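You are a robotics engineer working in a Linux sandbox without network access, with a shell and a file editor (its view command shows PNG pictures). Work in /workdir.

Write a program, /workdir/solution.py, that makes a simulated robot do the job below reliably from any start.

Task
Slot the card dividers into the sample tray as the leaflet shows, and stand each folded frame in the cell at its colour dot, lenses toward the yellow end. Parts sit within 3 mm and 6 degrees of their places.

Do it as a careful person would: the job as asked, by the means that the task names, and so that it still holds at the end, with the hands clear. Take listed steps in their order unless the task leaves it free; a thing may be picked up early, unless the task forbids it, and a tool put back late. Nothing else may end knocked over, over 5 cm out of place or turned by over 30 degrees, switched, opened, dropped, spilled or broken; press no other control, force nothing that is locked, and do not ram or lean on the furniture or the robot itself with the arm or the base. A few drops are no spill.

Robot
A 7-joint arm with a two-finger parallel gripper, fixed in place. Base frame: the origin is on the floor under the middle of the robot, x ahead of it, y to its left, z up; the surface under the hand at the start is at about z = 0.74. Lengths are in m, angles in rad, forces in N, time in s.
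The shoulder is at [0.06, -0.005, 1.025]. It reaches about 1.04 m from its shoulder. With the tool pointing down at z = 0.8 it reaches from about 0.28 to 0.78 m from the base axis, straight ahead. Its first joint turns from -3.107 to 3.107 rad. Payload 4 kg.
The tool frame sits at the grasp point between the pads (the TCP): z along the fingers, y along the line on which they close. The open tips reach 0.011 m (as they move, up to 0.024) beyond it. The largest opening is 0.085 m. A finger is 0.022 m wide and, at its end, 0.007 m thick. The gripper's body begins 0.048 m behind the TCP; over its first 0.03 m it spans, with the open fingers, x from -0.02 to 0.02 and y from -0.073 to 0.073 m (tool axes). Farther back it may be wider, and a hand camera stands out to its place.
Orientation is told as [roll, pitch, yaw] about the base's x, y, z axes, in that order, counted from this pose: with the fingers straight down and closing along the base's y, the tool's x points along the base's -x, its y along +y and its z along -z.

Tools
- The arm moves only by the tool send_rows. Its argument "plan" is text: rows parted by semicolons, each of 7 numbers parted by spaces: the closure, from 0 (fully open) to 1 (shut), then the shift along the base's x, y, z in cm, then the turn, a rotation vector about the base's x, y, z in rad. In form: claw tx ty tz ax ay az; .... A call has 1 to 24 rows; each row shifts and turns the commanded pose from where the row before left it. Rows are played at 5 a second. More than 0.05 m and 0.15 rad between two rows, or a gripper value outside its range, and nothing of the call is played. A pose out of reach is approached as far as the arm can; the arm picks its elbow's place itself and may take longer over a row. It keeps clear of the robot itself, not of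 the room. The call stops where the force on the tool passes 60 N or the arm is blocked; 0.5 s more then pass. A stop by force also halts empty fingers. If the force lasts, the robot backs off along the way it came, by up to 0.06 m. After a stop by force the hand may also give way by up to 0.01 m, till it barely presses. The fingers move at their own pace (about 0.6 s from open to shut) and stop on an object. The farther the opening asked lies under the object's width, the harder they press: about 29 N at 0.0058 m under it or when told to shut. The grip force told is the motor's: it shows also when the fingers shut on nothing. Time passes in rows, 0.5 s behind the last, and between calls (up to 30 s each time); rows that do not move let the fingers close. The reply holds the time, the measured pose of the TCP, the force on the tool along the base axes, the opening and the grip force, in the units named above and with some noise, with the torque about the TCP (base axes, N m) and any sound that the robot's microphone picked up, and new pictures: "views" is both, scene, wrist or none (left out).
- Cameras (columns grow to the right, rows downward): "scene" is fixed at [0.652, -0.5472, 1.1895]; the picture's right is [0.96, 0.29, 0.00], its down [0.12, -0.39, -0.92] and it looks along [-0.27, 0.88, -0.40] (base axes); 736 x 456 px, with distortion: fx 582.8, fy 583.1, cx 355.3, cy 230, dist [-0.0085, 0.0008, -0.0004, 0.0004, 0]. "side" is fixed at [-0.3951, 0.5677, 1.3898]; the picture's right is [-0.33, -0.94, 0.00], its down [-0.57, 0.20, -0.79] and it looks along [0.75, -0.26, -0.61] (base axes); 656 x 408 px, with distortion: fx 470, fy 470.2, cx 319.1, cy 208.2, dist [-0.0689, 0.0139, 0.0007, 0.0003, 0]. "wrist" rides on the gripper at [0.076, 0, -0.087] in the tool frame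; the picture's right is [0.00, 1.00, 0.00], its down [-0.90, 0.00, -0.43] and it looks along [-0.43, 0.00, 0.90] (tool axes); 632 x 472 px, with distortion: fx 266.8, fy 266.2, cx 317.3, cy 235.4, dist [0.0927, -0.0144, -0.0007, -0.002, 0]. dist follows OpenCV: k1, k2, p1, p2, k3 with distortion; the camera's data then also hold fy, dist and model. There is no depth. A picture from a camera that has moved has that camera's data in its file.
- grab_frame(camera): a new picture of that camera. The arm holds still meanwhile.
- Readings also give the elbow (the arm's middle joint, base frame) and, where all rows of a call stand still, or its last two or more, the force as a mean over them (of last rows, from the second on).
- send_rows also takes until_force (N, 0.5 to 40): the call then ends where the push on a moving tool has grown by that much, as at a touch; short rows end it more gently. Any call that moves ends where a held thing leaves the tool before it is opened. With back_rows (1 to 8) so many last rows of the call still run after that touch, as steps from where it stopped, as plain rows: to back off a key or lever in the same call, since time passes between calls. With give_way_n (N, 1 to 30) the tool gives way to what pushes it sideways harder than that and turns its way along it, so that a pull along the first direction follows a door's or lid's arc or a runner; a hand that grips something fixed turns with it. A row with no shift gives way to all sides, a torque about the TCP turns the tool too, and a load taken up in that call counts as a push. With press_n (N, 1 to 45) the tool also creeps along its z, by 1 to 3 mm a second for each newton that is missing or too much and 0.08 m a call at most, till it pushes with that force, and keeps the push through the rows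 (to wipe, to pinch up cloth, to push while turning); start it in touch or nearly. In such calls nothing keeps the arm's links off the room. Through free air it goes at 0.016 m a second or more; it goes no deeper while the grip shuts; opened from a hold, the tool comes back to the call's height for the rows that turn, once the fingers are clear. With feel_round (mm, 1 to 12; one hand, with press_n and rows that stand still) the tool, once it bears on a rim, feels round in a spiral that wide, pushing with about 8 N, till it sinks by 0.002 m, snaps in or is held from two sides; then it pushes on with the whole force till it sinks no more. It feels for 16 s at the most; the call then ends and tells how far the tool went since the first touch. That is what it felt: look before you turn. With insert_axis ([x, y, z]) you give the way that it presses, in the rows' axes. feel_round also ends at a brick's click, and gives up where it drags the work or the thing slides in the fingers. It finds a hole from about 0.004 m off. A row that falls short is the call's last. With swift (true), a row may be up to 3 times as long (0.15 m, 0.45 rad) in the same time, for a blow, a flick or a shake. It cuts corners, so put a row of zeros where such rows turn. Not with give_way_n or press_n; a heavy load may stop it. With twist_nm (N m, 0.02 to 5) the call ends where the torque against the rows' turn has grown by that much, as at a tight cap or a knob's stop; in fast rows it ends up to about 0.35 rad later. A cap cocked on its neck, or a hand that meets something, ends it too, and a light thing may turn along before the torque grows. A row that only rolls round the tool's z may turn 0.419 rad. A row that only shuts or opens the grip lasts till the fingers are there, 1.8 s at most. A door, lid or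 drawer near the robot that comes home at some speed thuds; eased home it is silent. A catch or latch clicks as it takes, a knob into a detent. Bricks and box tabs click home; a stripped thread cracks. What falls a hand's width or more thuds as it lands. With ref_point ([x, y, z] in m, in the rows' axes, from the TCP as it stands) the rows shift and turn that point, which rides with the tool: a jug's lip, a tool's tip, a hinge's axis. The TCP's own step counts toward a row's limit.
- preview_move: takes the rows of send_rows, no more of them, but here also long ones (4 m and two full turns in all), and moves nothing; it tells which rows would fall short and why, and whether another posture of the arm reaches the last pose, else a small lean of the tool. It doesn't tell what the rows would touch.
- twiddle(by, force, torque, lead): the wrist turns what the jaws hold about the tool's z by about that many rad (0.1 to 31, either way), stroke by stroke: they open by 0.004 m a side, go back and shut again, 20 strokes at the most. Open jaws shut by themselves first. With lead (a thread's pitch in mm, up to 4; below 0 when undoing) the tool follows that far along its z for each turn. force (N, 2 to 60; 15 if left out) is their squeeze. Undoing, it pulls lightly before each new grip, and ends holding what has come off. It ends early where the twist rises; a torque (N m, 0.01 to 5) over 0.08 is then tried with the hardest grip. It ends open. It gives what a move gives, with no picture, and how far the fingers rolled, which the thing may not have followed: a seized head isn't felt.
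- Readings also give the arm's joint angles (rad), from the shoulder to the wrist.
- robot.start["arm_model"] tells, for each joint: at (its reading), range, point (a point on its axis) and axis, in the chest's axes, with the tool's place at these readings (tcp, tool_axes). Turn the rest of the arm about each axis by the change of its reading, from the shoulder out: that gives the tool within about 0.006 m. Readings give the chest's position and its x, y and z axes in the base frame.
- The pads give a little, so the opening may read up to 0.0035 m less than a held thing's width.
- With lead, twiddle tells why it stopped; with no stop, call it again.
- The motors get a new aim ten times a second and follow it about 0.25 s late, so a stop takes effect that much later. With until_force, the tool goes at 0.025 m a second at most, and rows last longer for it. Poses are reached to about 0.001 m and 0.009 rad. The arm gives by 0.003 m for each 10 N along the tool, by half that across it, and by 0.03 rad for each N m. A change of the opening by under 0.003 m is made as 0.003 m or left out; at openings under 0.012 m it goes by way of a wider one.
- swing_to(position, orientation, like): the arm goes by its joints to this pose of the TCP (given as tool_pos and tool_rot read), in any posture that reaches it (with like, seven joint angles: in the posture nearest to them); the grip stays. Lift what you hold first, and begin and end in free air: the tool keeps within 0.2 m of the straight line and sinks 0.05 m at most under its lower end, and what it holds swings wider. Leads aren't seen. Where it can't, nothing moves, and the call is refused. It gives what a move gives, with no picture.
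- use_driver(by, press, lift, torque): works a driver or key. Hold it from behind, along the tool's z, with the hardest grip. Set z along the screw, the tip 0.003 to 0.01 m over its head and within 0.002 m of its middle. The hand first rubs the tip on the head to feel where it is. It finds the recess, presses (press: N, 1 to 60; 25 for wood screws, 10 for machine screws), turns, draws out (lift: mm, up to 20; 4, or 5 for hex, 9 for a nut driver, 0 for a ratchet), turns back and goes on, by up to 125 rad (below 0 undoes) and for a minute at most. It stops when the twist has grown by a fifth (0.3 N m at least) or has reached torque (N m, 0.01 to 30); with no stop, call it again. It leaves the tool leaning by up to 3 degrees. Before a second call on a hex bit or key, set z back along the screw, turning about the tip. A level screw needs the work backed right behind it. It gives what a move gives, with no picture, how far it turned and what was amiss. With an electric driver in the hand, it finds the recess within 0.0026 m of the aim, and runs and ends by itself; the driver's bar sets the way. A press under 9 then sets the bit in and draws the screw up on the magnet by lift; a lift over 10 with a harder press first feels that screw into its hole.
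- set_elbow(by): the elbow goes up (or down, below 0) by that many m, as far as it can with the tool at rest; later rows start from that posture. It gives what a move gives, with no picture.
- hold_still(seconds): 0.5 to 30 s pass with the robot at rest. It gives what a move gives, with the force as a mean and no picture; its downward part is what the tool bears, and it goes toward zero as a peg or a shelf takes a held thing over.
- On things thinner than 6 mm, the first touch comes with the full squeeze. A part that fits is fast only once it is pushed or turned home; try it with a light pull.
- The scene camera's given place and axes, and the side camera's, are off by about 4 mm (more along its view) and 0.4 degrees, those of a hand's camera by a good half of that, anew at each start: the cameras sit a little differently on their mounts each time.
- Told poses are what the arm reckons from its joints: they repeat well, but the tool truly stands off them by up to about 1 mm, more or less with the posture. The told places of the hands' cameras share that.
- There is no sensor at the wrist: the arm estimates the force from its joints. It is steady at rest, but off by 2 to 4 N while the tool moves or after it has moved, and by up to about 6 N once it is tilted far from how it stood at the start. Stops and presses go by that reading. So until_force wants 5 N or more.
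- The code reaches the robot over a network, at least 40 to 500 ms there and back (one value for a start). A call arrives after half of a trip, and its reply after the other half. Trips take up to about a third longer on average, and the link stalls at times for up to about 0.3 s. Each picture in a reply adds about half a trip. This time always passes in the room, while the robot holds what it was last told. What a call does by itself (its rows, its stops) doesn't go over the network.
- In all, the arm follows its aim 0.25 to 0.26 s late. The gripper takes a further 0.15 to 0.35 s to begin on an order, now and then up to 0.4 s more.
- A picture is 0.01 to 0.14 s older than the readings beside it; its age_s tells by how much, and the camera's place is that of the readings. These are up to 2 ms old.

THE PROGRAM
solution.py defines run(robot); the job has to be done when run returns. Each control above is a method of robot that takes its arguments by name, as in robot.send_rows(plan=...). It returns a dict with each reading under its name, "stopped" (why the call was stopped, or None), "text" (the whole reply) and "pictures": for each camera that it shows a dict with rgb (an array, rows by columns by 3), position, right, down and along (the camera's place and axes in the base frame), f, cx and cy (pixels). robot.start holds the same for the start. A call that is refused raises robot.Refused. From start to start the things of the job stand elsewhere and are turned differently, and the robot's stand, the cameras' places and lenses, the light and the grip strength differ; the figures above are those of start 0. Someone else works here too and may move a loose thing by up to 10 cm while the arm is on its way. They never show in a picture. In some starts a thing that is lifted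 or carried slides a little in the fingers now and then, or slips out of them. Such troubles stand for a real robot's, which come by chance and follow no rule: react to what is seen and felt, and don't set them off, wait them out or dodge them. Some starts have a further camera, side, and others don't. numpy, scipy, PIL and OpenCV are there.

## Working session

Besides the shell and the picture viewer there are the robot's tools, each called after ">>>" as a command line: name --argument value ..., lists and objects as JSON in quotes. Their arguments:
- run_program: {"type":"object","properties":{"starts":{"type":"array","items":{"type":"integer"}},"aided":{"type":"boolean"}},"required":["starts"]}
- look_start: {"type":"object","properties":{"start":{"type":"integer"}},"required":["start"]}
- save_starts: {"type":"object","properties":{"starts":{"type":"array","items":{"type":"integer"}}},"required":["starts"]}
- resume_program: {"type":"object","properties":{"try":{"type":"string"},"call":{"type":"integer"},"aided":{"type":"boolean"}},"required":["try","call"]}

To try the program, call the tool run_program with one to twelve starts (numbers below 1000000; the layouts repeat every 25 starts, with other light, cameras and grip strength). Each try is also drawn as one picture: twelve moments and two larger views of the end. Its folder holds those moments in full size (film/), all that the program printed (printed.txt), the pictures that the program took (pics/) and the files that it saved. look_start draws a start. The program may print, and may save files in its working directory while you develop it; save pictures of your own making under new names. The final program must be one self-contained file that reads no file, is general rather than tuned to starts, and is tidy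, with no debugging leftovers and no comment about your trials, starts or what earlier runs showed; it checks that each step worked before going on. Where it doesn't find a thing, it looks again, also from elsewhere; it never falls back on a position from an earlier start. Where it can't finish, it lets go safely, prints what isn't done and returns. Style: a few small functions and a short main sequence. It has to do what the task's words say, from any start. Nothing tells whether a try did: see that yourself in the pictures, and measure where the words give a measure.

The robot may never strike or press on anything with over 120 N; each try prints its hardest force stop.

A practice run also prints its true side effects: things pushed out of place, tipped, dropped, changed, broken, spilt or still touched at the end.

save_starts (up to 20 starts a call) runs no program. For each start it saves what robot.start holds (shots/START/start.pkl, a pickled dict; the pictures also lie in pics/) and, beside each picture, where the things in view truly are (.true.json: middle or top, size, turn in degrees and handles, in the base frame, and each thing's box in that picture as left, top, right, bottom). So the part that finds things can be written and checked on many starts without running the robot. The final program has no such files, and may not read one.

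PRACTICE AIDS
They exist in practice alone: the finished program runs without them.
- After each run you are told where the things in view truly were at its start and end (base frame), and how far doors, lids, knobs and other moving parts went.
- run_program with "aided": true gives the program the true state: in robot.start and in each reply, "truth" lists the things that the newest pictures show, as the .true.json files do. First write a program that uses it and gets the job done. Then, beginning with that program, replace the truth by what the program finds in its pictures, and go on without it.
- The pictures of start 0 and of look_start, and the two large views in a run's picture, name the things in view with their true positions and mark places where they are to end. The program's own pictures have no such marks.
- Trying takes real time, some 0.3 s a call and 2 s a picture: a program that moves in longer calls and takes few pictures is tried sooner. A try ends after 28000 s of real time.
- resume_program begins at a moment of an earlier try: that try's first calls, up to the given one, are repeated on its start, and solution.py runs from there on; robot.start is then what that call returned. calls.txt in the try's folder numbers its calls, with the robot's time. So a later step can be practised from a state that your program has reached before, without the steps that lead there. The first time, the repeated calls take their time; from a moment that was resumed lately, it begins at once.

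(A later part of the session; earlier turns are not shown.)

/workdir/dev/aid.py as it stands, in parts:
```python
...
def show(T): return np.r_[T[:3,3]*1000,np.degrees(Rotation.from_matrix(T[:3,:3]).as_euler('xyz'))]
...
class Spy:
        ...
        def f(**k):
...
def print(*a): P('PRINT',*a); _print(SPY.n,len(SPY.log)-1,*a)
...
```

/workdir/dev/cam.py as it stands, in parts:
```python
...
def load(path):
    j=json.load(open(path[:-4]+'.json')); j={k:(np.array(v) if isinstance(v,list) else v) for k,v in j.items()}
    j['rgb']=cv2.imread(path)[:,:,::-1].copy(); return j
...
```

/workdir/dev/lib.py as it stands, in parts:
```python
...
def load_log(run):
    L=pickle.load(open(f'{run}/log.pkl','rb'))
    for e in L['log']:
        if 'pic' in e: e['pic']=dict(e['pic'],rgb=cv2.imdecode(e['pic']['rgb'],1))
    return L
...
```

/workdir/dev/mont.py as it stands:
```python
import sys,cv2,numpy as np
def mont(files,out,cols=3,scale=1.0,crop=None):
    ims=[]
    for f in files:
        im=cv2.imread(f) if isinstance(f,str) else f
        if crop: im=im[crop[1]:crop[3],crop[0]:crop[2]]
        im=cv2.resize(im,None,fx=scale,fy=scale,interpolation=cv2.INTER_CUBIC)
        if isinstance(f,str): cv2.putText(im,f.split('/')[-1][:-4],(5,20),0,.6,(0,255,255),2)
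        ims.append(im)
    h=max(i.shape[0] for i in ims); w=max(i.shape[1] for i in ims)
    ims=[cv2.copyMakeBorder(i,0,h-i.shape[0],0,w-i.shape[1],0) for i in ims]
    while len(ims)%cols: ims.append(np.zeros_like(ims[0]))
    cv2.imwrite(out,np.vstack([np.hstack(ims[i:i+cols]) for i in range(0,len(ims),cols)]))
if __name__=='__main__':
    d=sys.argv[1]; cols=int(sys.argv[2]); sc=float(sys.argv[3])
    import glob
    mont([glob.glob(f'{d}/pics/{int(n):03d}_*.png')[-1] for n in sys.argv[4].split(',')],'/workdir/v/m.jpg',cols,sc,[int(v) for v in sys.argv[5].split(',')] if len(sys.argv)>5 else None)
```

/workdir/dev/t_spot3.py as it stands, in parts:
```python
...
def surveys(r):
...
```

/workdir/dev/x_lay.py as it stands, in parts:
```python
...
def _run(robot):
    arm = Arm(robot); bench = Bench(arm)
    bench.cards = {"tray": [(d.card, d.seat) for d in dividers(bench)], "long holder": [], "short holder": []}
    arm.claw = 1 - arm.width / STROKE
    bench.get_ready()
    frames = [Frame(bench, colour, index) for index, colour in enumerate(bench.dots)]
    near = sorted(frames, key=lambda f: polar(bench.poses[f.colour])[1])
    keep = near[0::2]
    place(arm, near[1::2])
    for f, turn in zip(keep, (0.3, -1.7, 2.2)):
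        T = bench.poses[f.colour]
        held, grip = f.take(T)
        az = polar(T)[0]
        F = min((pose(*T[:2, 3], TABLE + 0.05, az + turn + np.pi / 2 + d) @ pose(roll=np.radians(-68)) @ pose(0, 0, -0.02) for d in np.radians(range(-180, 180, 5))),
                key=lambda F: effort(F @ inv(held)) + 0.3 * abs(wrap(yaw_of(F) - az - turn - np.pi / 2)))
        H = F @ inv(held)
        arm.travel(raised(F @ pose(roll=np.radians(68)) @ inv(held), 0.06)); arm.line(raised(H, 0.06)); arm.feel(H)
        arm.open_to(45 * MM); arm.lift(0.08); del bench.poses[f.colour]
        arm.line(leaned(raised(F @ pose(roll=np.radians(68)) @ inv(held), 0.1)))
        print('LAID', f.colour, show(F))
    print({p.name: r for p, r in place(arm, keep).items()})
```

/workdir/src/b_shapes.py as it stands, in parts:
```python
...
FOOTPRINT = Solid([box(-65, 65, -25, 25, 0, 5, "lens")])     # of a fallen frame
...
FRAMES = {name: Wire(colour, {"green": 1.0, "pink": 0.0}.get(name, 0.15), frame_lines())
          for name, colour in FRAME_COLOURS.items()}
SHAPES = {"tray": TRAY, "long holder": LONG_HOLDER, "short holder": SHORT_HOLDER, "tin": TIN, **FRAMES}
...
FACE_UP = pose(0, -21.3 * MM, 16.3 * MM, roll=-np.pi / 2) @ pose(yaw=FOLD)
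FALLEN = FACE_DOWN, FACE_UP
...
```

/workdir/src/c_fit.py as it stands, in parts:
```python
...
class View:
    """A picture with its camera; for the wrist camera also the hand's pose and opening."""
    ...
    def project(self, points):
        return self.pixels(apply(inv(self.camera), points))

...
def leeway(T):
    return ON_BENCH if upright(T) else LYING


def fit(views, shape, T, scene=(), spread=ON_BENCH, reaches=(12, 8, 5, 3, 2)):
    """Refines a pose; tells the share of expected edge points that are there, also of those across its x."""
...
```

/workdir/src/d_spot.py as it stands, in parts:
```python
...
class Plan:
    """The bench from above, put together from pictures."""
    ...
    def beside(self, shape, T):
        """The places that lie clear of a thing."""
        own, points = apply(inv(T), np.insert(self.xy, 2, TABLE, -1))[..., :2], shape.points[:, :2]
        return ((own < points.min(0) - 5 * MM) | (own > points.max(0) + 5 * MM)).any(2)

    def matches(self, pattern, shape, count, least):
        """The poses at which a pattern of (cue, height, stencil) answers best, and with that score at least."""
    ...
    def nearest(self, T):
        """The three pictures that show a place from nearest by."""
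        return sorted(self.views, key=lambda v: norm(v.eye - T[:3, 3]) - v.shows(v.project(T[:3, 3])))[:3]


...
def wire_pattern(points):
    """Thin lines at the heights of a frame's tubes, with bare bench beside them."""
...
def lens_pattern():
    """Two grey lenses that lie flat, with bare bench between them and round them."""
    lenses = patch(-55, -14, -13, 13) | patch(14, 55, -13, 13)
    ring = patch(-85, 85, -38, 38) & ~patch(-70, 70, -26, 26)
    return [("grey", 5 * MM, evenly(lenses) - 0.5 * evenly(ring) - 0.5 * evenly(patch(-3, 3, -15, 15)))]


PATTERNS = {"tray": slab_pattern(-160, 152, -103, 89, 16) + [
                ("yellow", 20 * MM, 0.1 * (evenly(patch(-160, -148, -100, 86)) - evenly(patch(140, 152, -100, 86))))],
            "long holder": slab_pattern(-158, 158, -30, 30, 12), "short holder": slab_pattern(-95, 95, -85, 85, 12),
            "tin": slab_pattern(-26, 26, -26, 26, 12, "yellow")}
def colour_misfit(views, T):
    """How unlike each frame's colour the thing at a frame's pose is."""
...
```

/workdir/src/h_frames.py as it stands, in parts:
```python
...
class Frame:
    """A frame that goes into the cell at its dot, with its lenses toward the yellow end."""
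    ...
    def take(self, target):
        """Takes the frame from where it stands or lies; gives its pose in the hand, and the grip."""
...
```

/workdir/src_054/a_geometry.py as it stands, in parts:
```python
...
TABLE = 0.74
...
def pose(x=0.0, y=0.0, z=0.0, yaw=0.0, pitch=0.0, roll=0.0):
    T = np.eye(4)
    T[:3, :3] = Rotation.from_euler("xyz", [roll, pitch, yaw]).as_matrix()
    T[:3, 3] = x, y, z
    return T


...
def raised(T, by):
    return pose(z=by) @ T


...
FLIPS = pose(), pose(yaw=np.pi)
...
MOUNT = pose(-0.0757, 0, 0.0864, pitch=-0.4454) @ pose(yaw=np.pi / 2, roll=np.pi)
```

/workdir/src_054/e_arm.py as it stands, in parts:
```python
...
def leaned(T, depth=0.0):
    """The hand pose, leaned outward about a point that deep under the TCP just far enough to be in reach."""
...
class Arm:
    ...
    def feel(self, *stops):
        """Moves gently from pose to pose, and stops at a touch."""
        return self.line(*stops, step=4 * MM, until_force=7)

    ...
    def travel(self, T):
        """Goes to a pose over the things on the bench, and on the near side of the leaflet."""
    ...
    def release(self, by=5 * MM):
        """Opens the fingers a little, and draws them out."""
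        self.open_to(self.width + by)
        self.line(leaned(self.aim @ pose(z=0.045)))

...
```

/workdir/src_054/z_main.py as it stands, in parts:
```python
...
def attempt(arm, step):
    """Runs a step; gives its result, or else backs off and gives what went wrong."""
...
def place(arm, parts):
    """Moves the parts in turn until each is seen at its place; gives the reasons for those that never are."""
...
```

>>> resume_program --try "055_start320" --call 188 --aided true

```text
start 320: the program crashed; ended at 559 s after 111 calls; force stops 0; side effects: none; picture: runs/059_start320/film.png
truly, at the start (base frame, m): sample tray middle [0.559, 0.306, 0.75], turned -42.0 degrees; long card divider middle [0.33, 0.179, 0.758], turned -46.0 degrees; long card divider middle [0.357, 0.205, 0.758], turned -46.0 degrees; short card divider middle [0.232, 0.553, 0.758], turned 77.0 degrees; short card divider middle [0.268, 0.545, 0.758], turned 77.0 degrees; short card divider middle [0.303, 0.536, 0.758], turned 77.0 degrees; short card divider middle [0.338, 0.528, 0.758], turned 77.0 degrees; short card divider middle [0.373, 0.52, 0.758], turned 77.0 degrees; sample frame middle [0.754, 0.055, 0.761], turned -136.0 degrees; sample frame middle [0.571, 0.02, 0.761], turned -153.0 degrees; sample frame middle [0.875, 0.216, 0.761], turned -150.0 degrees; sample frame middle [0.807, -0.092, 0.761], turned -106.0 degrees; sample frame middle [0.789, 0.261, 0.761], turned 43.0 degrees; sample frame middle [0.63, -0.008, 0.761], turned -130.0 degrees; right temple middle [0.57, 0.014, 0.766], turned to 0.0 degrees (shut 0.0, open 90.0); left temple middle [0.581, 0.008, 0.766], turned to 8.0 degrees (shut 8.0, open 90.0)
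truly, at the end (base frame, m): sample tray middle [0.559, 0.305, 0.75], turned -42.0 degrees; long card divider middle [0.516, 0.252, 0.758], turned -42.0 degrees; long card divider middle [0.615, 0.363, 0.758], turned -42.0 degrees; short card divider middle [0.492, 0.374, 0.758], turned 48.0 degrees; short card divider middle [0.529, 0.34, 0.758], turned 48.0 degrees; short card divider middle [0.566, 0.308, 0.758], turned 48.0 degrees; short card divider middle [0.603, 0.275, 0.758], turned 48.0 degrees; short card divider middle [0.64, 0.242, 0.758], turned 48.0 degrees; sample frame middle [0.754, 0.055, 0.761], turned -136.0 degrees; sample frame middle [0.597, 0.04, 0.747], turned 125.0 degrees; sample frame middle [0.542, 0.33, 0.765], turned -132.0 degrees; sample frame middle [0.579, 0.296, 0.765], turned -132.0 degrees; sample frame middle [0.789, 0.261, 0.761], turned 43.0 degrees; sample frame middle [0.654, 0.23, 0.765], turned -131.0 degrees; left temple middle [0.603, 0.04, 0.762], turned to 8.0 degrees (shut 8.0, open 90.0); right temple middle [0.599, 0.045, 0.752], turned to -0.0 degrees (shut 0.0, open 90.0)
truly, parts that move: right temple turns from 0 (shut) to 90 (open) degrees: 0 at the start, 0 to 0.1 on the way, -0 at the end; left temple turns from 8 (shut) to 90 (open) degrees: 8 at the start, 8 to 8 on the way, 8 at the end
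110 25 LAID red [587.1   31.13 782.51 -68.     0.   119.65]
111 25 TROUBLE take/travel the arm did not get there
again [] dots True pics 26 calls 111 time 558.9
Traceback (most recent call last):
  File "solution.py", line 1668, in run
    try: _run(SPY)
         ~~~~^^^^^
  File "solution.py", line 1687, in _run
    held, grip = f.take(T)
                 ~~~~~~^^^
  File "solution.py", line 1465, in take
    arm.travel(min((raised(T @ grip.pose @ pose(0.03, y), 0.06) for y in (0.055, -0.055)), key=stretch))
    ~~~~~~~~~~^^^^^^^^^^^^^^^^^^^^^^^^^^^^^^^^^^^^^^^^^^^^^^^^^^^^^^^^^^^^^^^^^^^^^^^^^^^^^^^^^^^^^^^^^^
  File "solution.py", line 810, in travel
    self.arc(up, *way, down, polar(leaned(T), end[3]))
    ~~~~~~~~^^^^^^^^^^^^^^^^^^^^^^^^^^^^^^^^^^^^^^^^^^
  File "solution.py", line 799, in arc
    raise Trouble("the arm did not get there")
<run_path>.Trouble: the arm did not get there
```

```bash
cd /workdir && tail -14 runs/059_start320/log.txt | cut -c1-420
```

```text
86 22 carry/set_down/touch z 51.1 F [0.5, 1.7, 2.6] w 24.1 None 
90 23 is_home/is_home/visit tray 1.00 1.00 264 d [-0.52  0.56 -0.31 -0.02  0.04 -0.04] true 0.7 0.6 0.3 yaw -0.2 tilt 0
90 23 is_home/is_home/visit tray 1.00 1.00 264 d [-0.52  0.56 -0.31 -0.02  0.04 -0.04] true 0.7 0.6 0.3 yaw -0.2 tilt 0
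90 23 is_home/is_home brown 0.76 0.79 252 d [-0.21  0.21  0.07  0.01  0.    0.18] true -0.7 0.3 -0.1 yaw -0.4 tilt 0
90 23 HOME brown frame True
92 24 take red 0.95 0.73 376 d [ 0.81  1.45  0.14 -0.06 -0.02  0.04] true 0.1 0.3 -0.1 yaw -0.1 tilt 0
100 24 take/pinch/touch/feel z 51.2 F [0.7, 0.3, 0.1] w 32.8 None 
101 24 take/pinch/touch z 47.0 F [0.6, 0.2, 1.1] w 32.8 None 
102 24 take/pinch/grip/open_to z 47.3 F [0.5, 0.1, 1.2] w 24.1 None 
104 25 take/in_hand red 0.96 0.83 346 d [ 0.14 -0.08  0.04 -0.25 -0.78  0.41] true -0.1 1.0 0.3 yaw 0.6 tilt 0
107 25 feel z 54.2 F [1.3, 2.1, 0.0] w 24.1 None 
110 25 PRINT LAID red [587.1   31.13 782.51 -68.     0.   119.65]
111 25 take/travel SHORT time_s: 558.9 tool_pos: [0.6582, 0.0705, 0.8798] tool_rot: [-0.002, 0.0, -2.417] contact_force: [-0.1, 0.3, 1.0] torque: [0.03, -0.02, -0.04] grip_width: 0.0456 grasp_force: 0.1 joint angles: [-0.318, 1.438, -1.855, 1.1, -1.564, -1.883, 3.065] elbow: [0.451, -0.1429, 1.087] out of reach, approached as far as the arm can: row 18  [-0.318, 1.438, -1.855, 1.1, -1.564, -1.883, 3.065]
111 25 PRINT TROUBLE take/travel the arm did not get there
```

View /workdir/runs/059_start320/film.png

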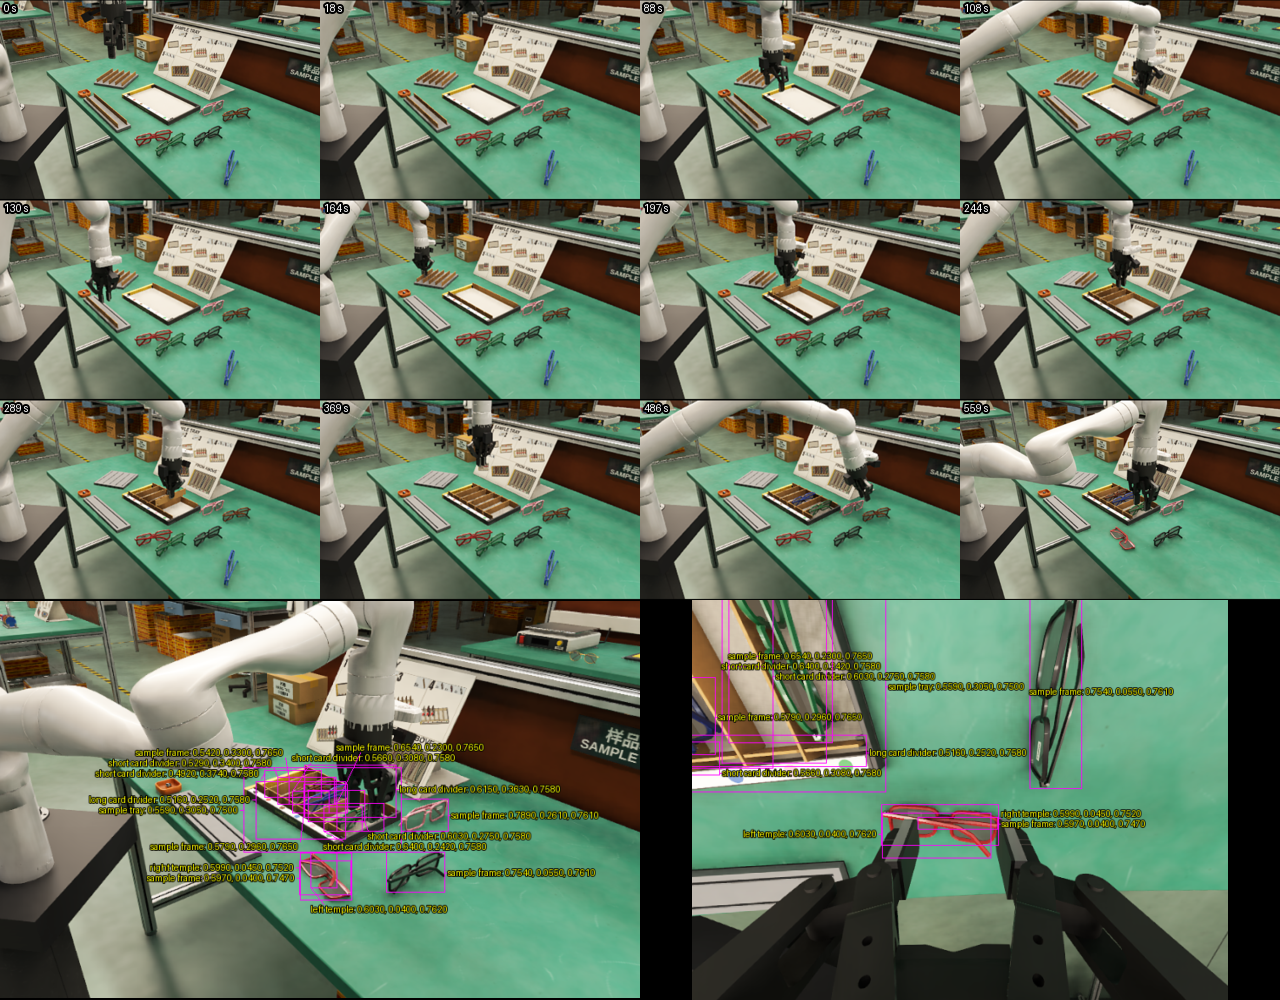

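```bash
cd /workdir && python3 - <<'E'
s=open('dev/x_up.py').read()
s=s[:s.index("    print({p.name")]+'''    f = Frame(bench, 'red', 1); target = bench.poses['tray'] @ f.cell
    for x, y, yaw in ((.56, .05, 0), (.62, .12, 100), (.5, .1, -150), (.66, .0, -70), (.8, .1, 95)):
        got, why = attempt(arm, lambda: f.take(target))
        print('TAKE', why, got and (show(inv(got[1].pose @ got[0])), got[1].opening, arm.width))
        if why: got, why = attempt(arm, lambda: f.take(target))
        if why: return
        held = got[0]; F = pose(x, y, TABLE, np.radians(yaw)) @ FACE_UP
        H = leaned(F @ inv(held), 0.02)
        arm.travel(raised(H, 0.05)); arm.feel(H); arm.release(); bench.poses['red'] = F; bench.searches['red'] = 0
        if yaw in (0, -150, 95): del bench.poses['red']
    print({p.name: r for p, r in place(arm, [f]).items()})
'''
open('dev/x_lay.py','w').write(s)
E
python3 dev/build.py src/z_main.py dev/aid.py dev/x_lay.py
```

```text
(no output)
```

>>> resume_program --try "056_start326" --call 405 --aided true

```text
start 326: the program crashed; ended at 878 s after 14 calls; force stops 0; side effects: none; picture: runs/060_start326/film.png
truly, at the start (base frame, m): sample tray middle [0.499, 0.384, 0.75], turned -58.0 degrees; long card divider middle [0.298, 0.269, 0.758], turned -39.0 degrees; long card divider middle [0.322, 0.299, 0.758], turned -39.0 degrees; short card divider middle [0.215, 0.669, 0.758], turned 79.0 degrees; short card divider middle [0.25, 0.662, 0.758], turned 79.0 degrees; short card divider middle [0.285, 0.655, 0.758], turned 79.0 degrees; short card divider middle [0.32, 0.648, 0.758], turned 79.0 degrees; short card divider middle [0.356, 0.64, 0.758], turned 79.0 degrees; sample frame middle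 [0.713, 0.211, 0.761], turned -137.0 degrees; sample frame middle [0.533, 0.103, 0.761], turned 53.0 degrees; sample frame middle [0.823, 0.147, 0.761], turned 117.0 degrees; sample frame middle [0.767, 0.07, 0.761], turned -29.0 degrees; sample frame middle [0.687, 0.271, 0.761], turned 34.0 degrees; sample frame middle [0.619, 0.075, 0.761], turned -130.0 degrees; left temple middle [0.519, 0.109, 0.766], turned to 8.0 degrees (shut 8.0, open 90.0); right temple middle [0.531, 0.109, 0.766], turned to 0.0 degrees (shut 0.0, open 90.0)
truly, at the end (base frame, m): sample tray middle [0.5, 0.384, 0.75], turned -58.0 degrees; long card divider middle [0.57, 0.424, 0.758], turned -58.0 degrees; long card divider middle [0.444, 0.346, 0.758], turned -58.0 degrees; short card divider middle [0.559, 0.301, 0.758], turned 32.0 degrees; short card divider middle [0.533, 0.342, 0.758], turned 32.0 degrees; short card divider middle [0.506, 0.385, 0.758], turned 32.0 degrees; short card divider middle [0.481, 0.427, 0.758], turned 32.0 degrees; short card divider middle [0.455, 0.469, 0.758], turned 32.0 degrees; sample frame middle [0.437, 0.497, 0.765], turned -148.0 degrees; sample frame middle [0.558, 0.063, 0.756], turned -11.0 degrees; sample frame middle [0.491, 0.413, 0.765], turned -149.0 degrees; sample frame middle [0.516, 0.371, 0.765], turned -148.0 degrees; sample frame middle [0.542, 0.328, 0.765], turned -148.0 degrees; sample frame middle [0.569, 0.285, 0.765], turned -146.0 degrees; right temple middle [0.562, 0.067, 0.75], turned to 0.5 degrees (shut 0.0, open 90.0); left temple middle [0.554, 0.068, 0.742], turned to 8.0 degrees (shut 8.0, open 90.0)
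truly, parts that move: left temple turns from 8 (shut) to 90 (open) degrees: 8 at the start, 8 to 8.2 on the way, 8 at the end; right temple turns from 0 (shut) to 90 (open) degrees: 0 at the start, 0 to 0.5 on the way, 0.5 at the end
11 1 TAKE None (array([-3.32, -1.77, -5.37, -0.29,  4.9 , -2.17]), 0.063, 0.0547)
14 1 TROUBLE feel it slipped out of the fingers
TILTED sample frame [0.273, 0.653, 0.826] 151.0 90 [0.808, 0.845]
again [] dots False pics 2 calls 14 time 878.0
Traceback (most recent call last):
  File "solution.py", line 1668, in run
    try: _run(SPY)
         ~~~~^^^^^
  File "solution.py", line 1688, in _run
    arm.travel(raised(H, 0.05)); arm.feel(H); arm.release(); bench.poses['red'] = F; bench.searches['red'] = 0
                                 ~~~~~~~~^^^
  File "solution.py", line 775, in feel
    return self.line(*stops, step=4 * MM, until_force=7)
           ~~~~~~~~~^^^^^^^^^^^^^^^^^^^^^^^^^^^^^^^^^^^^
  File "solution.py", line 771, in line
    return self.play(poses[1:], **options)
           ~~~~~~~~~^^^^^^^^^^^^^^^^^^^^^^
  File "solution.py", line 759, in play
    raise Trouble("it slipped out of the fingers")
<run_path>.Trouble: it slipped out of the fingers
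```

```bash
cd /workdir && python3 - <<'E'
s=open('dev/x_lay.py').read()
s=s.replace("arm.travel(raised(H, 0.05)); arm.feel(H); arm.release(); ","attempt(arm, lambda: (arm.travel(raised(H, 0.05)), arm.feel(raised(H, 0.005)), arm.release())); ")
open('dev/x_lay.py','w').write(s)
E
python3 dev/build.py src/z_main.py dev/aid.py dev/x_lay.py
```

```text
(no output)
```

>>> resume_program --try "056_start326" --call 405 --aided true

```text
start 326: the program ran to its end; ended at 1253 s after 162 calls; force stops 0; side effects: none; picture: runs/061_start326/film.png
truly, at the start (base frame, m): sample tray middle [0.499, 0.384, 0.75], turned -58.0 degrees; long card divider middle [0.298, 0.269, 0.758], turned -39.0 degrees; long card divider middle [0.322, 0.299, 0.758], turned -39.0 degrees; short card divider middle [0.215, 0.669, 0.758], turned 79.0 degrees; short card divider middle [0.25, 0.662, 0.758], turned 79.0 degrees; short card divider middle [0.285, 0.655, 0.758], turned 79.0 degrees; short card divider middle [0.32, 0.648, 0.758], turned 79.0 degrees; short card divider middle [0.356, 0.64, 0.758], turned 79.0 degrees; sample frame middle [0.713, 0.211, 0.761], turned -137.0 degrees; sample frame middle [0.533, 0.103, 0.761], turned 53.0 degrees; sample frame middle [0.823, 0.147, 0.761], turned 117.0 degrees; sample frame middle [0.767, 0.07, 0.761], turned -29.0 degrees; sample frame middle [0.687, 0.271, 0.761], turned 34.0 degrees; sample frame middle [0.619, 0.075, 0.761], turned -130.0 degrees; left temple middle [0.519, 0.109, 0.766], turned to 8.0 degrees (shut 8.0, open 90.0); right temple middle [0.531, 0.109, 0.766], turned to 0.0 degrees (shut 0.0, open 90.0)
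truly, at the end (base frame, m): sample tray middle [0.5, 0.384, 0.75], turned -58.0 degrees; long card divider middle [0.57, 0.424, 0.758], turned -58.0 degrees; long card divider middle [0.444, 0.346, 0.758], turned -58.0 degrees; short card divider middle [0.559, 0.301, 0.758], turned 32.0 degrees; short card divider middle [0.533, 0.342, 0.758], turned 32.0 degrees; short card divider middle [0.507, 0.385, 0.758], turned 32.0 degrees; short card divider middle [0.481, 0.427, 0.758], turned 32.0 degrees; short card divider middle [0.455, 0.469, 0.758], turned 32.0 degrees; sample frame middle [0.437, 0.497, 0.765], turned -148.0 degrees; sample frame middle [0.799, 0.101, 0.756], turned 95.0 degrees; sample frame middle [0.465, 0.455, 0.765], turned -149.0 degrees; sample frame middle [0.517, 0.371, 0.765], turned -148.0 degrees; sample frame middle [0.542, 0.328, 0.765], turned -148.0 degrees; sample frame middle [0.569, 0.285, 0.765], turned -146.0 degrees; left temple middle [0.475, 0.443, 0.77], turned to 8.0 degrees (shut 8.0, open 90.0); right temple middle [0.464, 0.448, 0.77], turned to 0.0 degrees (shut 0.0, open 90.0)
truly, parts that move: left temple turns from 8 (shut) to 90 (open) degrees: 8 at the start, 8 to 8.2 on the way, 8 at the end; right temple turns from 0 (shut) to 90 (open) degrees: 0 at the start, 0 to 0.7 on the way, 0 at the end
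11 1 TAKE None (array([-3.42, -2.32, -6.17, -0.01,  4.76, -2.54]), 0.063, 0.054)
33 9 SEARCH take/locate 6 ['red', 'pink']
45 11 TAKE None (array([-3.22, -1.53, -4.47, -0.62,  4.93, -2.21]), 0.063, 0.056)
60 13 TAKE None (array([-3.13, -1.12, -4.99, -0.18,  4.99, -2.14]), 0.063, 0.0556)
83 21 SEARCH take/locate 5 ['red']
95 23 TAKE None (array([-2.96, -0.7 , -5.08, -0.53,  4.93, -2.46]), 0.063, 0.056)
110 25 TAKE None (array([-0.18,  1.65,  1.48, -0.31,  0.66,  0.23]), 0.053, 0.0428)
132 33 SEARCH take/locate 5 ['pink']
162 40 {}
TILTED sample frame [0.799, 0.101, 0.756] 95.0 90 [0.74, 0.772]
again [] dots False pics 41 calls 162 time 1251.9
```

```bash
cd /workdir && grep -n "SPOT\|PRINT\|locate\|take \|is_home " runs/061_start326/log.txt | cut -c1-330
```

```text
1:2 0 take red 0.83 0.92 228 d [-0.15 -0.4   0.15  1.12 -0.02  0.54] true 1.2 17.1 20.8 yaw -8.5 tilt 90
6:11 1 PRINT TAKE None (array([-3.42, -2.32, -6.17, -0.01,  4.76, -2.54]), 0.063, 0.054)
8:33 9 SPOT {'tray': [507, 384, 740, 0, 0, -58], 'long holder': [309, 283, 740, 0, 0, -39], 'short holder': [286, 654, 740, 0, 0, -101], 'tin': [128, 498, 740, 0, 0, -138], 'red': [558, 30, 756, -90, 8, 0], 'pink': [558, 72, 756, -90, 7, -178]}
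9:33 9 PRINT SEARCH take/locate 6 ['red', 'pink']
10:36 10 take red 0.89 0.92 242 d [ 0.94 -0.36 -0.06  1.33  0.14  0.14] true 1.4 17.0 20.4 yaw -8.1 tilt 90
15:45 11 PRINT TAKE None (array([-3.22, -1.53, -4.47, -0.62,  4.93, -2.21]), 0.063, 0.056)
17:51 12 take red 0.89 0.85 243 d [-0.64 -0.54  1.58  0.76  1.11  0.  ] true 1.7 17.1 20.7 yaw -8.0 tilt 90
22:60 13 PRINT TAKE None (array([-3.13, -1.12, -4.99, -0.18,  4.99, -2.14]), 0.063, 0.0556)
24:83 21 SPOT {'tray': [507, 384, 740, 0, 0, -58], 'long holder': [309, 283, 740, 0, 0, 140], 'short holder': [286, 654, 740, 0, 0, -101], 'tin': [128, 498, 740, 0, 0, -138], 'red': [491, 119, 756, -90, 7, -150]}
25:83 21 PRINT SEARCH take/locate 5 ['red']
26:86 22 take red 0.83 0.85 229 d [ 1.14 -0.63  0.44  0.9  -0.02  0.23] true 1.8 17.0 20.3 yaw -8.2 tilt 90
31:95 23 PRINT TAKE None (array([-2.96, -0.7 , -5.08, -0.53,  4.93, -2.46]), 0.063, 0.056)
33:101 24 take red 0.90 0.89 219 d [-2.2  -0.57 -0.57 -0.21  0.42  0.07] true 2.1 16.9 21.7 yaw -8.1 tilt 90
38:110 25 PRINT TAKE None (array([-0.18,  1.65,  1.48, -0.31,  0.66,  0.23]), 0.053, 0.0428)
41:132 33 SPOT {'tray': [507, 384, 740, 0, 0, -58], 'long holder': [309, 283, 740, 0, 0, 140], 'short holder': [286, 654, 740, 0, 0, -101], 'tin': [128, 498, 740, 0, 0, -138], 'pink': [820, 102, 756, -89, 8, 94]}
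42:132 33 PRINT SEARCH take/locate 5 ['pink']
43:134 34 take/locate/visit shold 1.00 1.00 160 d [ 0.1   0.03  0.99 -0.    0.   -0.  ] true 0.4 -0.5 -1.0 yaw 0.4 tilt 0
44:134 34 take/locate/visit shold 1.00 1.00 160 d [ 0.1   0.03  1.   -0.    0.   -0.  ] true 0.4 -0.5 -1.0 yaw 0.5 tilt 0
45:134 34 take/locate red 0.15 0.03 48 d [78.19 50.72 -0.44  0.01  0.05 89.9 ] true 73.1 257.0 -8.6 yaw -46.4 tilt 0
46:134 34 take/locate red 0.13 0.03 60 d [  26.4    -0.74  132.82 -179.29   -0.18 -179.1 ] true -98.5 -12.8 290.1 yaw 1.7 tilt 0
47:134 34 take/locate red 0.12 0.05 41 d [ -5.33  -0.23 -11.02   0.13  -0.15   0.06] true 132.5 8.3 210.6 yaw -8.2 tilt 0
48:136 35 take/locate/visit tray 0.77 0.65 275 d [-1.1  -1.06  0.28  0.01  0.07 -0.02] true 1.5 0.5 -0.3 yaw 0.2 tilt 0
49:136 35 take/locate/visit tray 0.77 0.63 273 d [-1.1  -1.05  0.27  0.01  0.07 -0.02] true 1.5 0.5 -0.3 yaw 0.2 tilt 0
50:136 35 take/locate red 0.45 0.51 198 d [  0.59 -31.85   1.66  -0.87  -0.27  -0.06] true -0.3 -0.2 -1.7 yaw 0.3 tilt 0
51:136 35 take/locate red 0.29 0.15 76 d [ -87.59   -2.03   61.05 -178.97  -80.96  179.83] true -40.3 -32.5 1.6 yaw -0.2 tilt 0
52:136 35 take/locate red 0.23 0.17 82 d [-22.92   0.12  29.81 174.05  87.1  173.77] true 9.2 48.2 -2.5 yaw -0.3 tilt 0
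53:139 36 take/locate/visit tray 0.92 0.63 342 d [ 1.1   1.76  0.73 -0.05  0.07  0.45] true 0.4 -1.2 -0.7 yaw -0.2 tilt 0
54:139 36 take/locate/visit tray 0.92 0.64 343 d [ 1.09  1.76  0.72 -0.05  0.07  0.45] true 0.4 -1.2 -0.7 yaw -0.3 tilt 0
55:139 36 take/locate red 0.65 0.45 370 d [ -3.11 -32.99  -0.48   0.53  -0.75  -0.47] true 3.5 0.1 0.4 yaw -0.8 tilt 0
56:139 36 take/locate red 0.26 0.10 96 d [49.69 -0.83 20.17  4.52 89.32  4.3 ] true -3.6 -33.7 16.6 yaw -0.1 tilt 0
57:139 36 take/locate red 0.36 0.25 32 d [131.21  -0.37  84.16  -0.08 -76.52  -0.18] true -65.9 27.9 -6.2 yaw 0.2 tilt 0
58:141 37 take red 0.68 0.47 254 d [ 4.02  0.01  0.15 -0.1   0.   -0.45] true -0.5 0.1 -0.1 yaw -0.3 tilt 0
70:162 40 is_home/is_home red 0.72 0.36 334 d [-1.04  1.13  0.06 -0.06 -0.01 -0.85] true 1.0 -0.7 -0.1 yaw 0.0 tilt 0
72:162 40 PRINT {}
```

View /workdir/runs/061_start326/film.png

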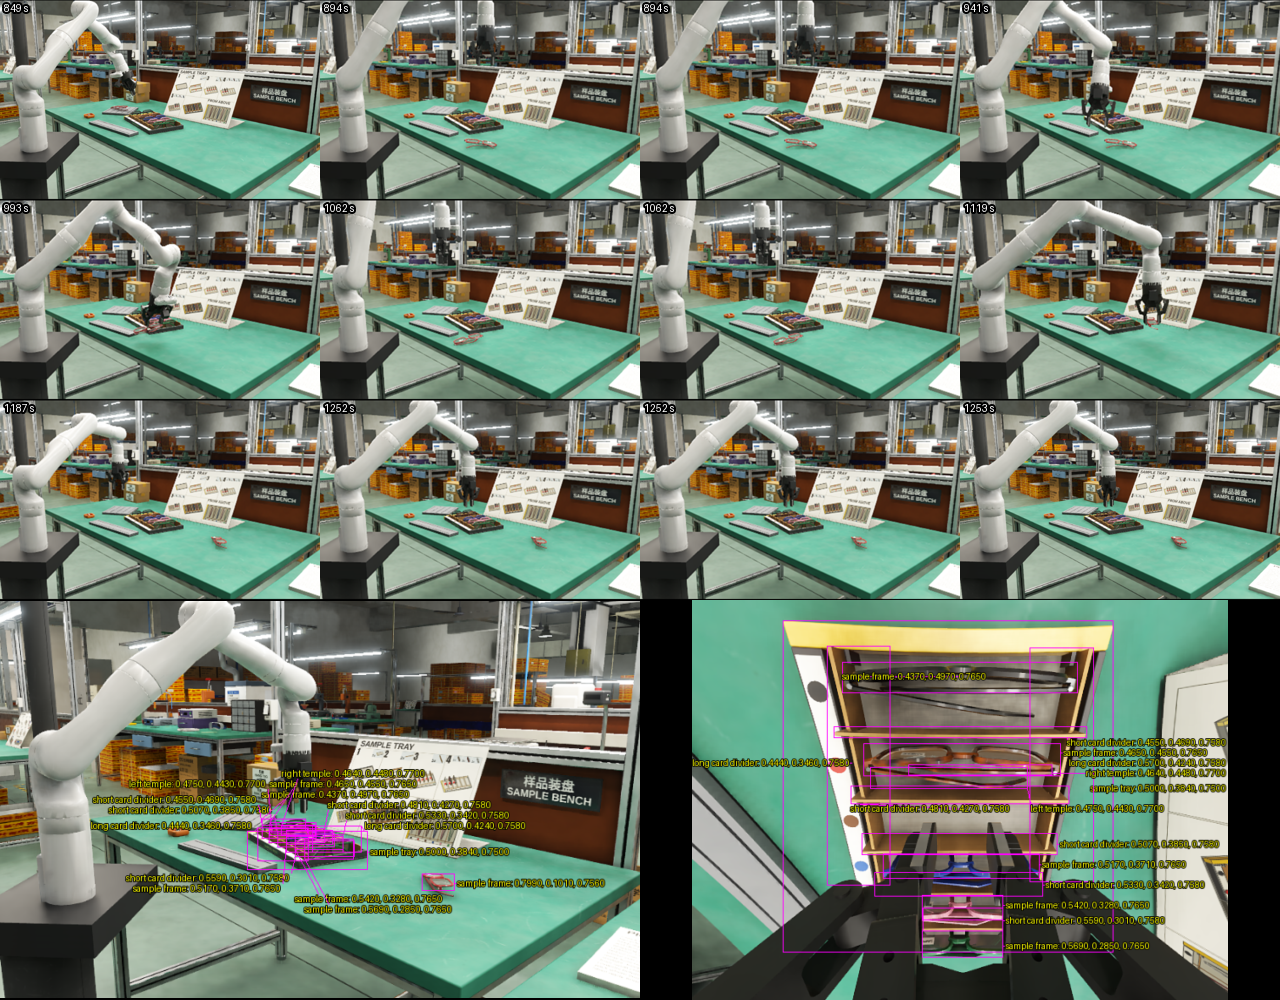

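```bash
cd /workdir/dev && cat > t_col2.py <<'E'
from t_spot3 import *
def one(job):
    r,idx=job; cv2.setNumThreads(1)
    L=pickle.load(open(r+'/log.pkl','rb')); E=[L['log'][i] for i in idx]
    views=[View(dict(e['pic'],rgb=cv2.imdecode(e['pic']['rgb'],1)),L['mount'] if idx[0] else MOUNT,e['width']) for e in E]
    plan, poses = Plan(views), {}
    for name, pattern in PATTERNS.items():
        for T in plan.matches(pattern, SHAPES[name], 1, 0.78):
            poses[name] = T; plan.free &= plan.beside(SHAPES[name], T)
    scene=[(SHAPES[name], T) for name, T in poses.items()]
    guesses = list(plan.matches(wire_pattern(FRAMES["black"].points), FRAMES["black"], 10, 0.25))
    for T in plan.matches(lens_pattern(), FOOTPRINT, 8, 0.3):
        guesses += [T @ flip @ rest for flip in FLIPS for rest in FALLEN]
    out=r[14:]+' %d\n'%idx[0]
    for T in guesses:
        views = plan.nearest(T); m=colour_misfit(views, T)
        colour = list(FRAMES)[m.argmin()]
        found = fit(views, FRAMES[colour], T, scene, leeway(T), (4, 3, 2))
        if found.share>.25: out+='  %s %s %.2f %d before %s after %s\n'%(show(found.pose).round(),colour,found.share,found.count,m,colour_misfit(views,found.pose))
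    return out
if __name__=='__main__':
    R=sorted(sum([glob.glob(f'/workdir/runs/{a}*') for a in sys.argv[1:]],[]))
    J=sum([surveys(r) for r in R],[]); print(list(FRAMES))
    for o in Pool(2).imap(one,J): print(o,flush=True)
E
timeout 570 python3 t_col2.py 061 015; python3 - <<'E'
from lib import *
L=load_log('/workdir/runs/061_start326'); ims=[]
for i in (28,29,10,24):
    e=L['log'][i]; v=View(e['pic'],L['mount'],e['width'])
    c={28:(.8,.1,.756),29:(.8,.1,.756),10:(.558,.05,.756),24:(.66,0,.756)}[i]
    u=np.int32(v.project(np.array(c))); h=80 if i>25 else 150
    im=np.pad(e['pic']['rgb'],((200,200),(200,200),(0,0)))[u[1]+200-h:u[1]+200+h,u[0]+200-h:u[0]+200+h,::-1]
    ims.append(cv2.resize(im,(480,480),interpolation=cv2.INTER_CUBIC))
mont(ims,'/workdir/v/m.jpg',4)
E
```

```text
['black', 'red', 'brown', 'blue', 'pink', 'green']
015_start15 0
  [ 522.  117.  741.    0.    0. -136.] red 0.85 967 before [1.03 0.03 0.62 1.31 0.79 1.5 ] after [1.03 0.03 0.63 1.31 0.79 1.5 ]
  [ 533.  141.  740.    0.   -0. -128.] red 0.27 291 before [0.88 0.14 0.48 1.18 0.65 1.35] after [0.88 0.14 0.48 1.18 0.65 1.35]
  [ 653.  205.  748.   90.   -0. -138.] black 0.48 321 before [0.3  0.78 0.35 0.63 0.41 0.74] after [0.28 0.78 0.35 0.63 0.44 0.73]
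  [ 621.  237.  752.  -90.    8. -135.] black 0.46 297 before [0.26 0.79 0.36 0.64 0.47 0.73] after [0.26 0.78 0.36 0.64 0.47 0.73]
  [624. 237. 749.  90.  -0.  42.] black 0.76 561 before [0.28 0.77 0.35 0.64 0.45 0.75] after [0.29 0.76 0.35 0.65 0.45 0.76]
  [650. 207. 754. -91.   8.  41.] black 0.35 249 before [0.29 0.79 0.35 0.63 0.42 0.73] after [0.28 0.79 0.35 0.63 0.44 0.73]
  [628.  -3. 748.  90.  -0. 129.] blue 0.28 414 before [0.44 1.03 0.73 0.3  0.51 0.8 ] after [0.44 1.06 0.76 0.25 0.56 0.79]
  [657.  25. 751. -90.   7. 133.] blue 0.48 464 before [0.45 1.06 0.76 0.26 0.55 0.8 ] after [0.51 1.12 0.83 0.22 0.59 0.82]
  [658.  24. 749.  90.  -0. -47.] blue 0.81 1102 before [0.46 1.06 0.77 0.26 0.56 0.81] after [0.53 1.15 0.86 0.19 0.62 0.83]
  [628.  -3. 755. -90.   8. -50.] blue 0.32 290 before [0.43 1.03 0.73 0.29 0.52 0.79] after [0.43 1.03 0.73 0.29 0.52 0.79]
  [685. 362. 749.  89.   0.  95.] pink 0.56 599 before [0.62 0.62 0.4  0.8  0.18 1.02] after [0.69 0.66 0.47 0.83 0.12 1.06]
  [723. 366. 755. -91.   8.  92.] pink 0.31 249 before [0.67 0.74 0.48 0.79 0.03 1.  ] after [0.67 0.73 0.48 0.79 0.05 1.01]
  [728. 367. 748.  90.  -0. -85.] pink 0.34 367 before [0.61 0.67 0.41 0.77 0.13 0.98] after [0.67 0.68 0.46 0.81 0.09 1.03]
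  [681. 361. 754. -90.   8. -81.] pink 0.32 241 before [0.65 0.65 0.43 0.8  0.13 1.02] after [0.63 0.65 0.42 0.79 0.14 1.02]
  [853. 117. 748.  90.  -0. -80.] brown 0.33 386 before [0.53 0.54 0.17 0.88 0.4  0.95] after [0.54 0.53 0.16 0.89 0.41 0.96]
  [811. 109. 749.  90.   0. 100.] brown 0.64 740 before [0.57 0.47 0.18 0.94 0.49 1.01] after [0.59 0.46 0.18 0.96 0.5  1.03]
  [ 577.   72.  746.   90.   -0. -143.] green 0.64 627 before [0.29 1.2  0.64 0.68 0.77 0.29] after [0.39 1.31 0.75 0.71 0.86 0.17]
  [ 553.  104.  754.  -90.    8. -143.] black 0.27 122 before [0.25 0.9  0.4  0.62 0.47 0.61] after [0.25 0.9  0.4  0.62 0.47 0.6 ]
  [551. 105. 743.  90.  -0.  37.] black 0.38 180 before [0.22 0.94 0.43 0.62 0.52 0.56] after [0.24 0.9  0.4  0.62 0.48 0.6 ]
  [576.  69. 755. -90.   8.  36.] black 0.35 162 before [0.2  1.03 0.49 0.64 0.62 0.46] after [0.18 0.98 0.45 0.64 0.59 0.51]

061_start326 2
  [559.  30. 757. -90.   8.  -0.] red 0.82 720 before [0.87 0.34 0.48 1.09 0.44 1.3 ] after [0.95 0.27 0.54 1.18 0.54 1.39]
  [ 557.   28.  749.   90.   -0. -180.] red 0.34 445 before [0.87 0.33 0.47 1.09 0.45 1.3 ] after [0.93 0.3  0.52 1.15 0.5  1.36]
  [ 558.   73.  755.  -90.    7. -178.] pink 0.39 339 before [0.75 0.47 0.39 0.97 0.3  1.15] after [0.8  0.43 0.42 1.02 0.34 1.21]

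061_start326 14
  [ 491.  120.  758.  -90.    8. -151.] red 0.88 645 before [1.03 0.13 0.62 1.28 0.7  1.49] after [1.07 0.13 0.65 1.31 0.73 1.53]
  [489. 119. 752.  90.   0.  30.] red 0.31 336 before [0.91 0.21 0.5  1.16 0.56 1.36] after [1.01 0.16 0.6  1.26 0.66 1.47]
  [511.  82. 756. -90.   7.  30.] red 0.34 253 before [0.83 0.32 0.43 1.07 0.45 1.27] after [0.91 0.25 0.49 1.15 0.53 1.35]

061_start326 26
  [828. 104. 749.  90.  -0. -81.] pink 0.34 373 before [0.82 0.4  0.44 1.03 0.37 1.24] after [0.83 0.38 0.45 1.05 0.4  1.26]
  [787.  98. 748.  90.   0. 100.] pink 0.34 329 before [0.76 0.48 0.41 0.97 0.29 1.17] after [0.78 0.46 0.42 0.98 0.31 1.18]
  [821. 103. 757. -90.   8.  95.] pink 0.78 654 before [0.74 0.5  0.4  0.95 0.27 1.14] after [0.89 0.29 0.49 1.12 0.5  1.33]
```

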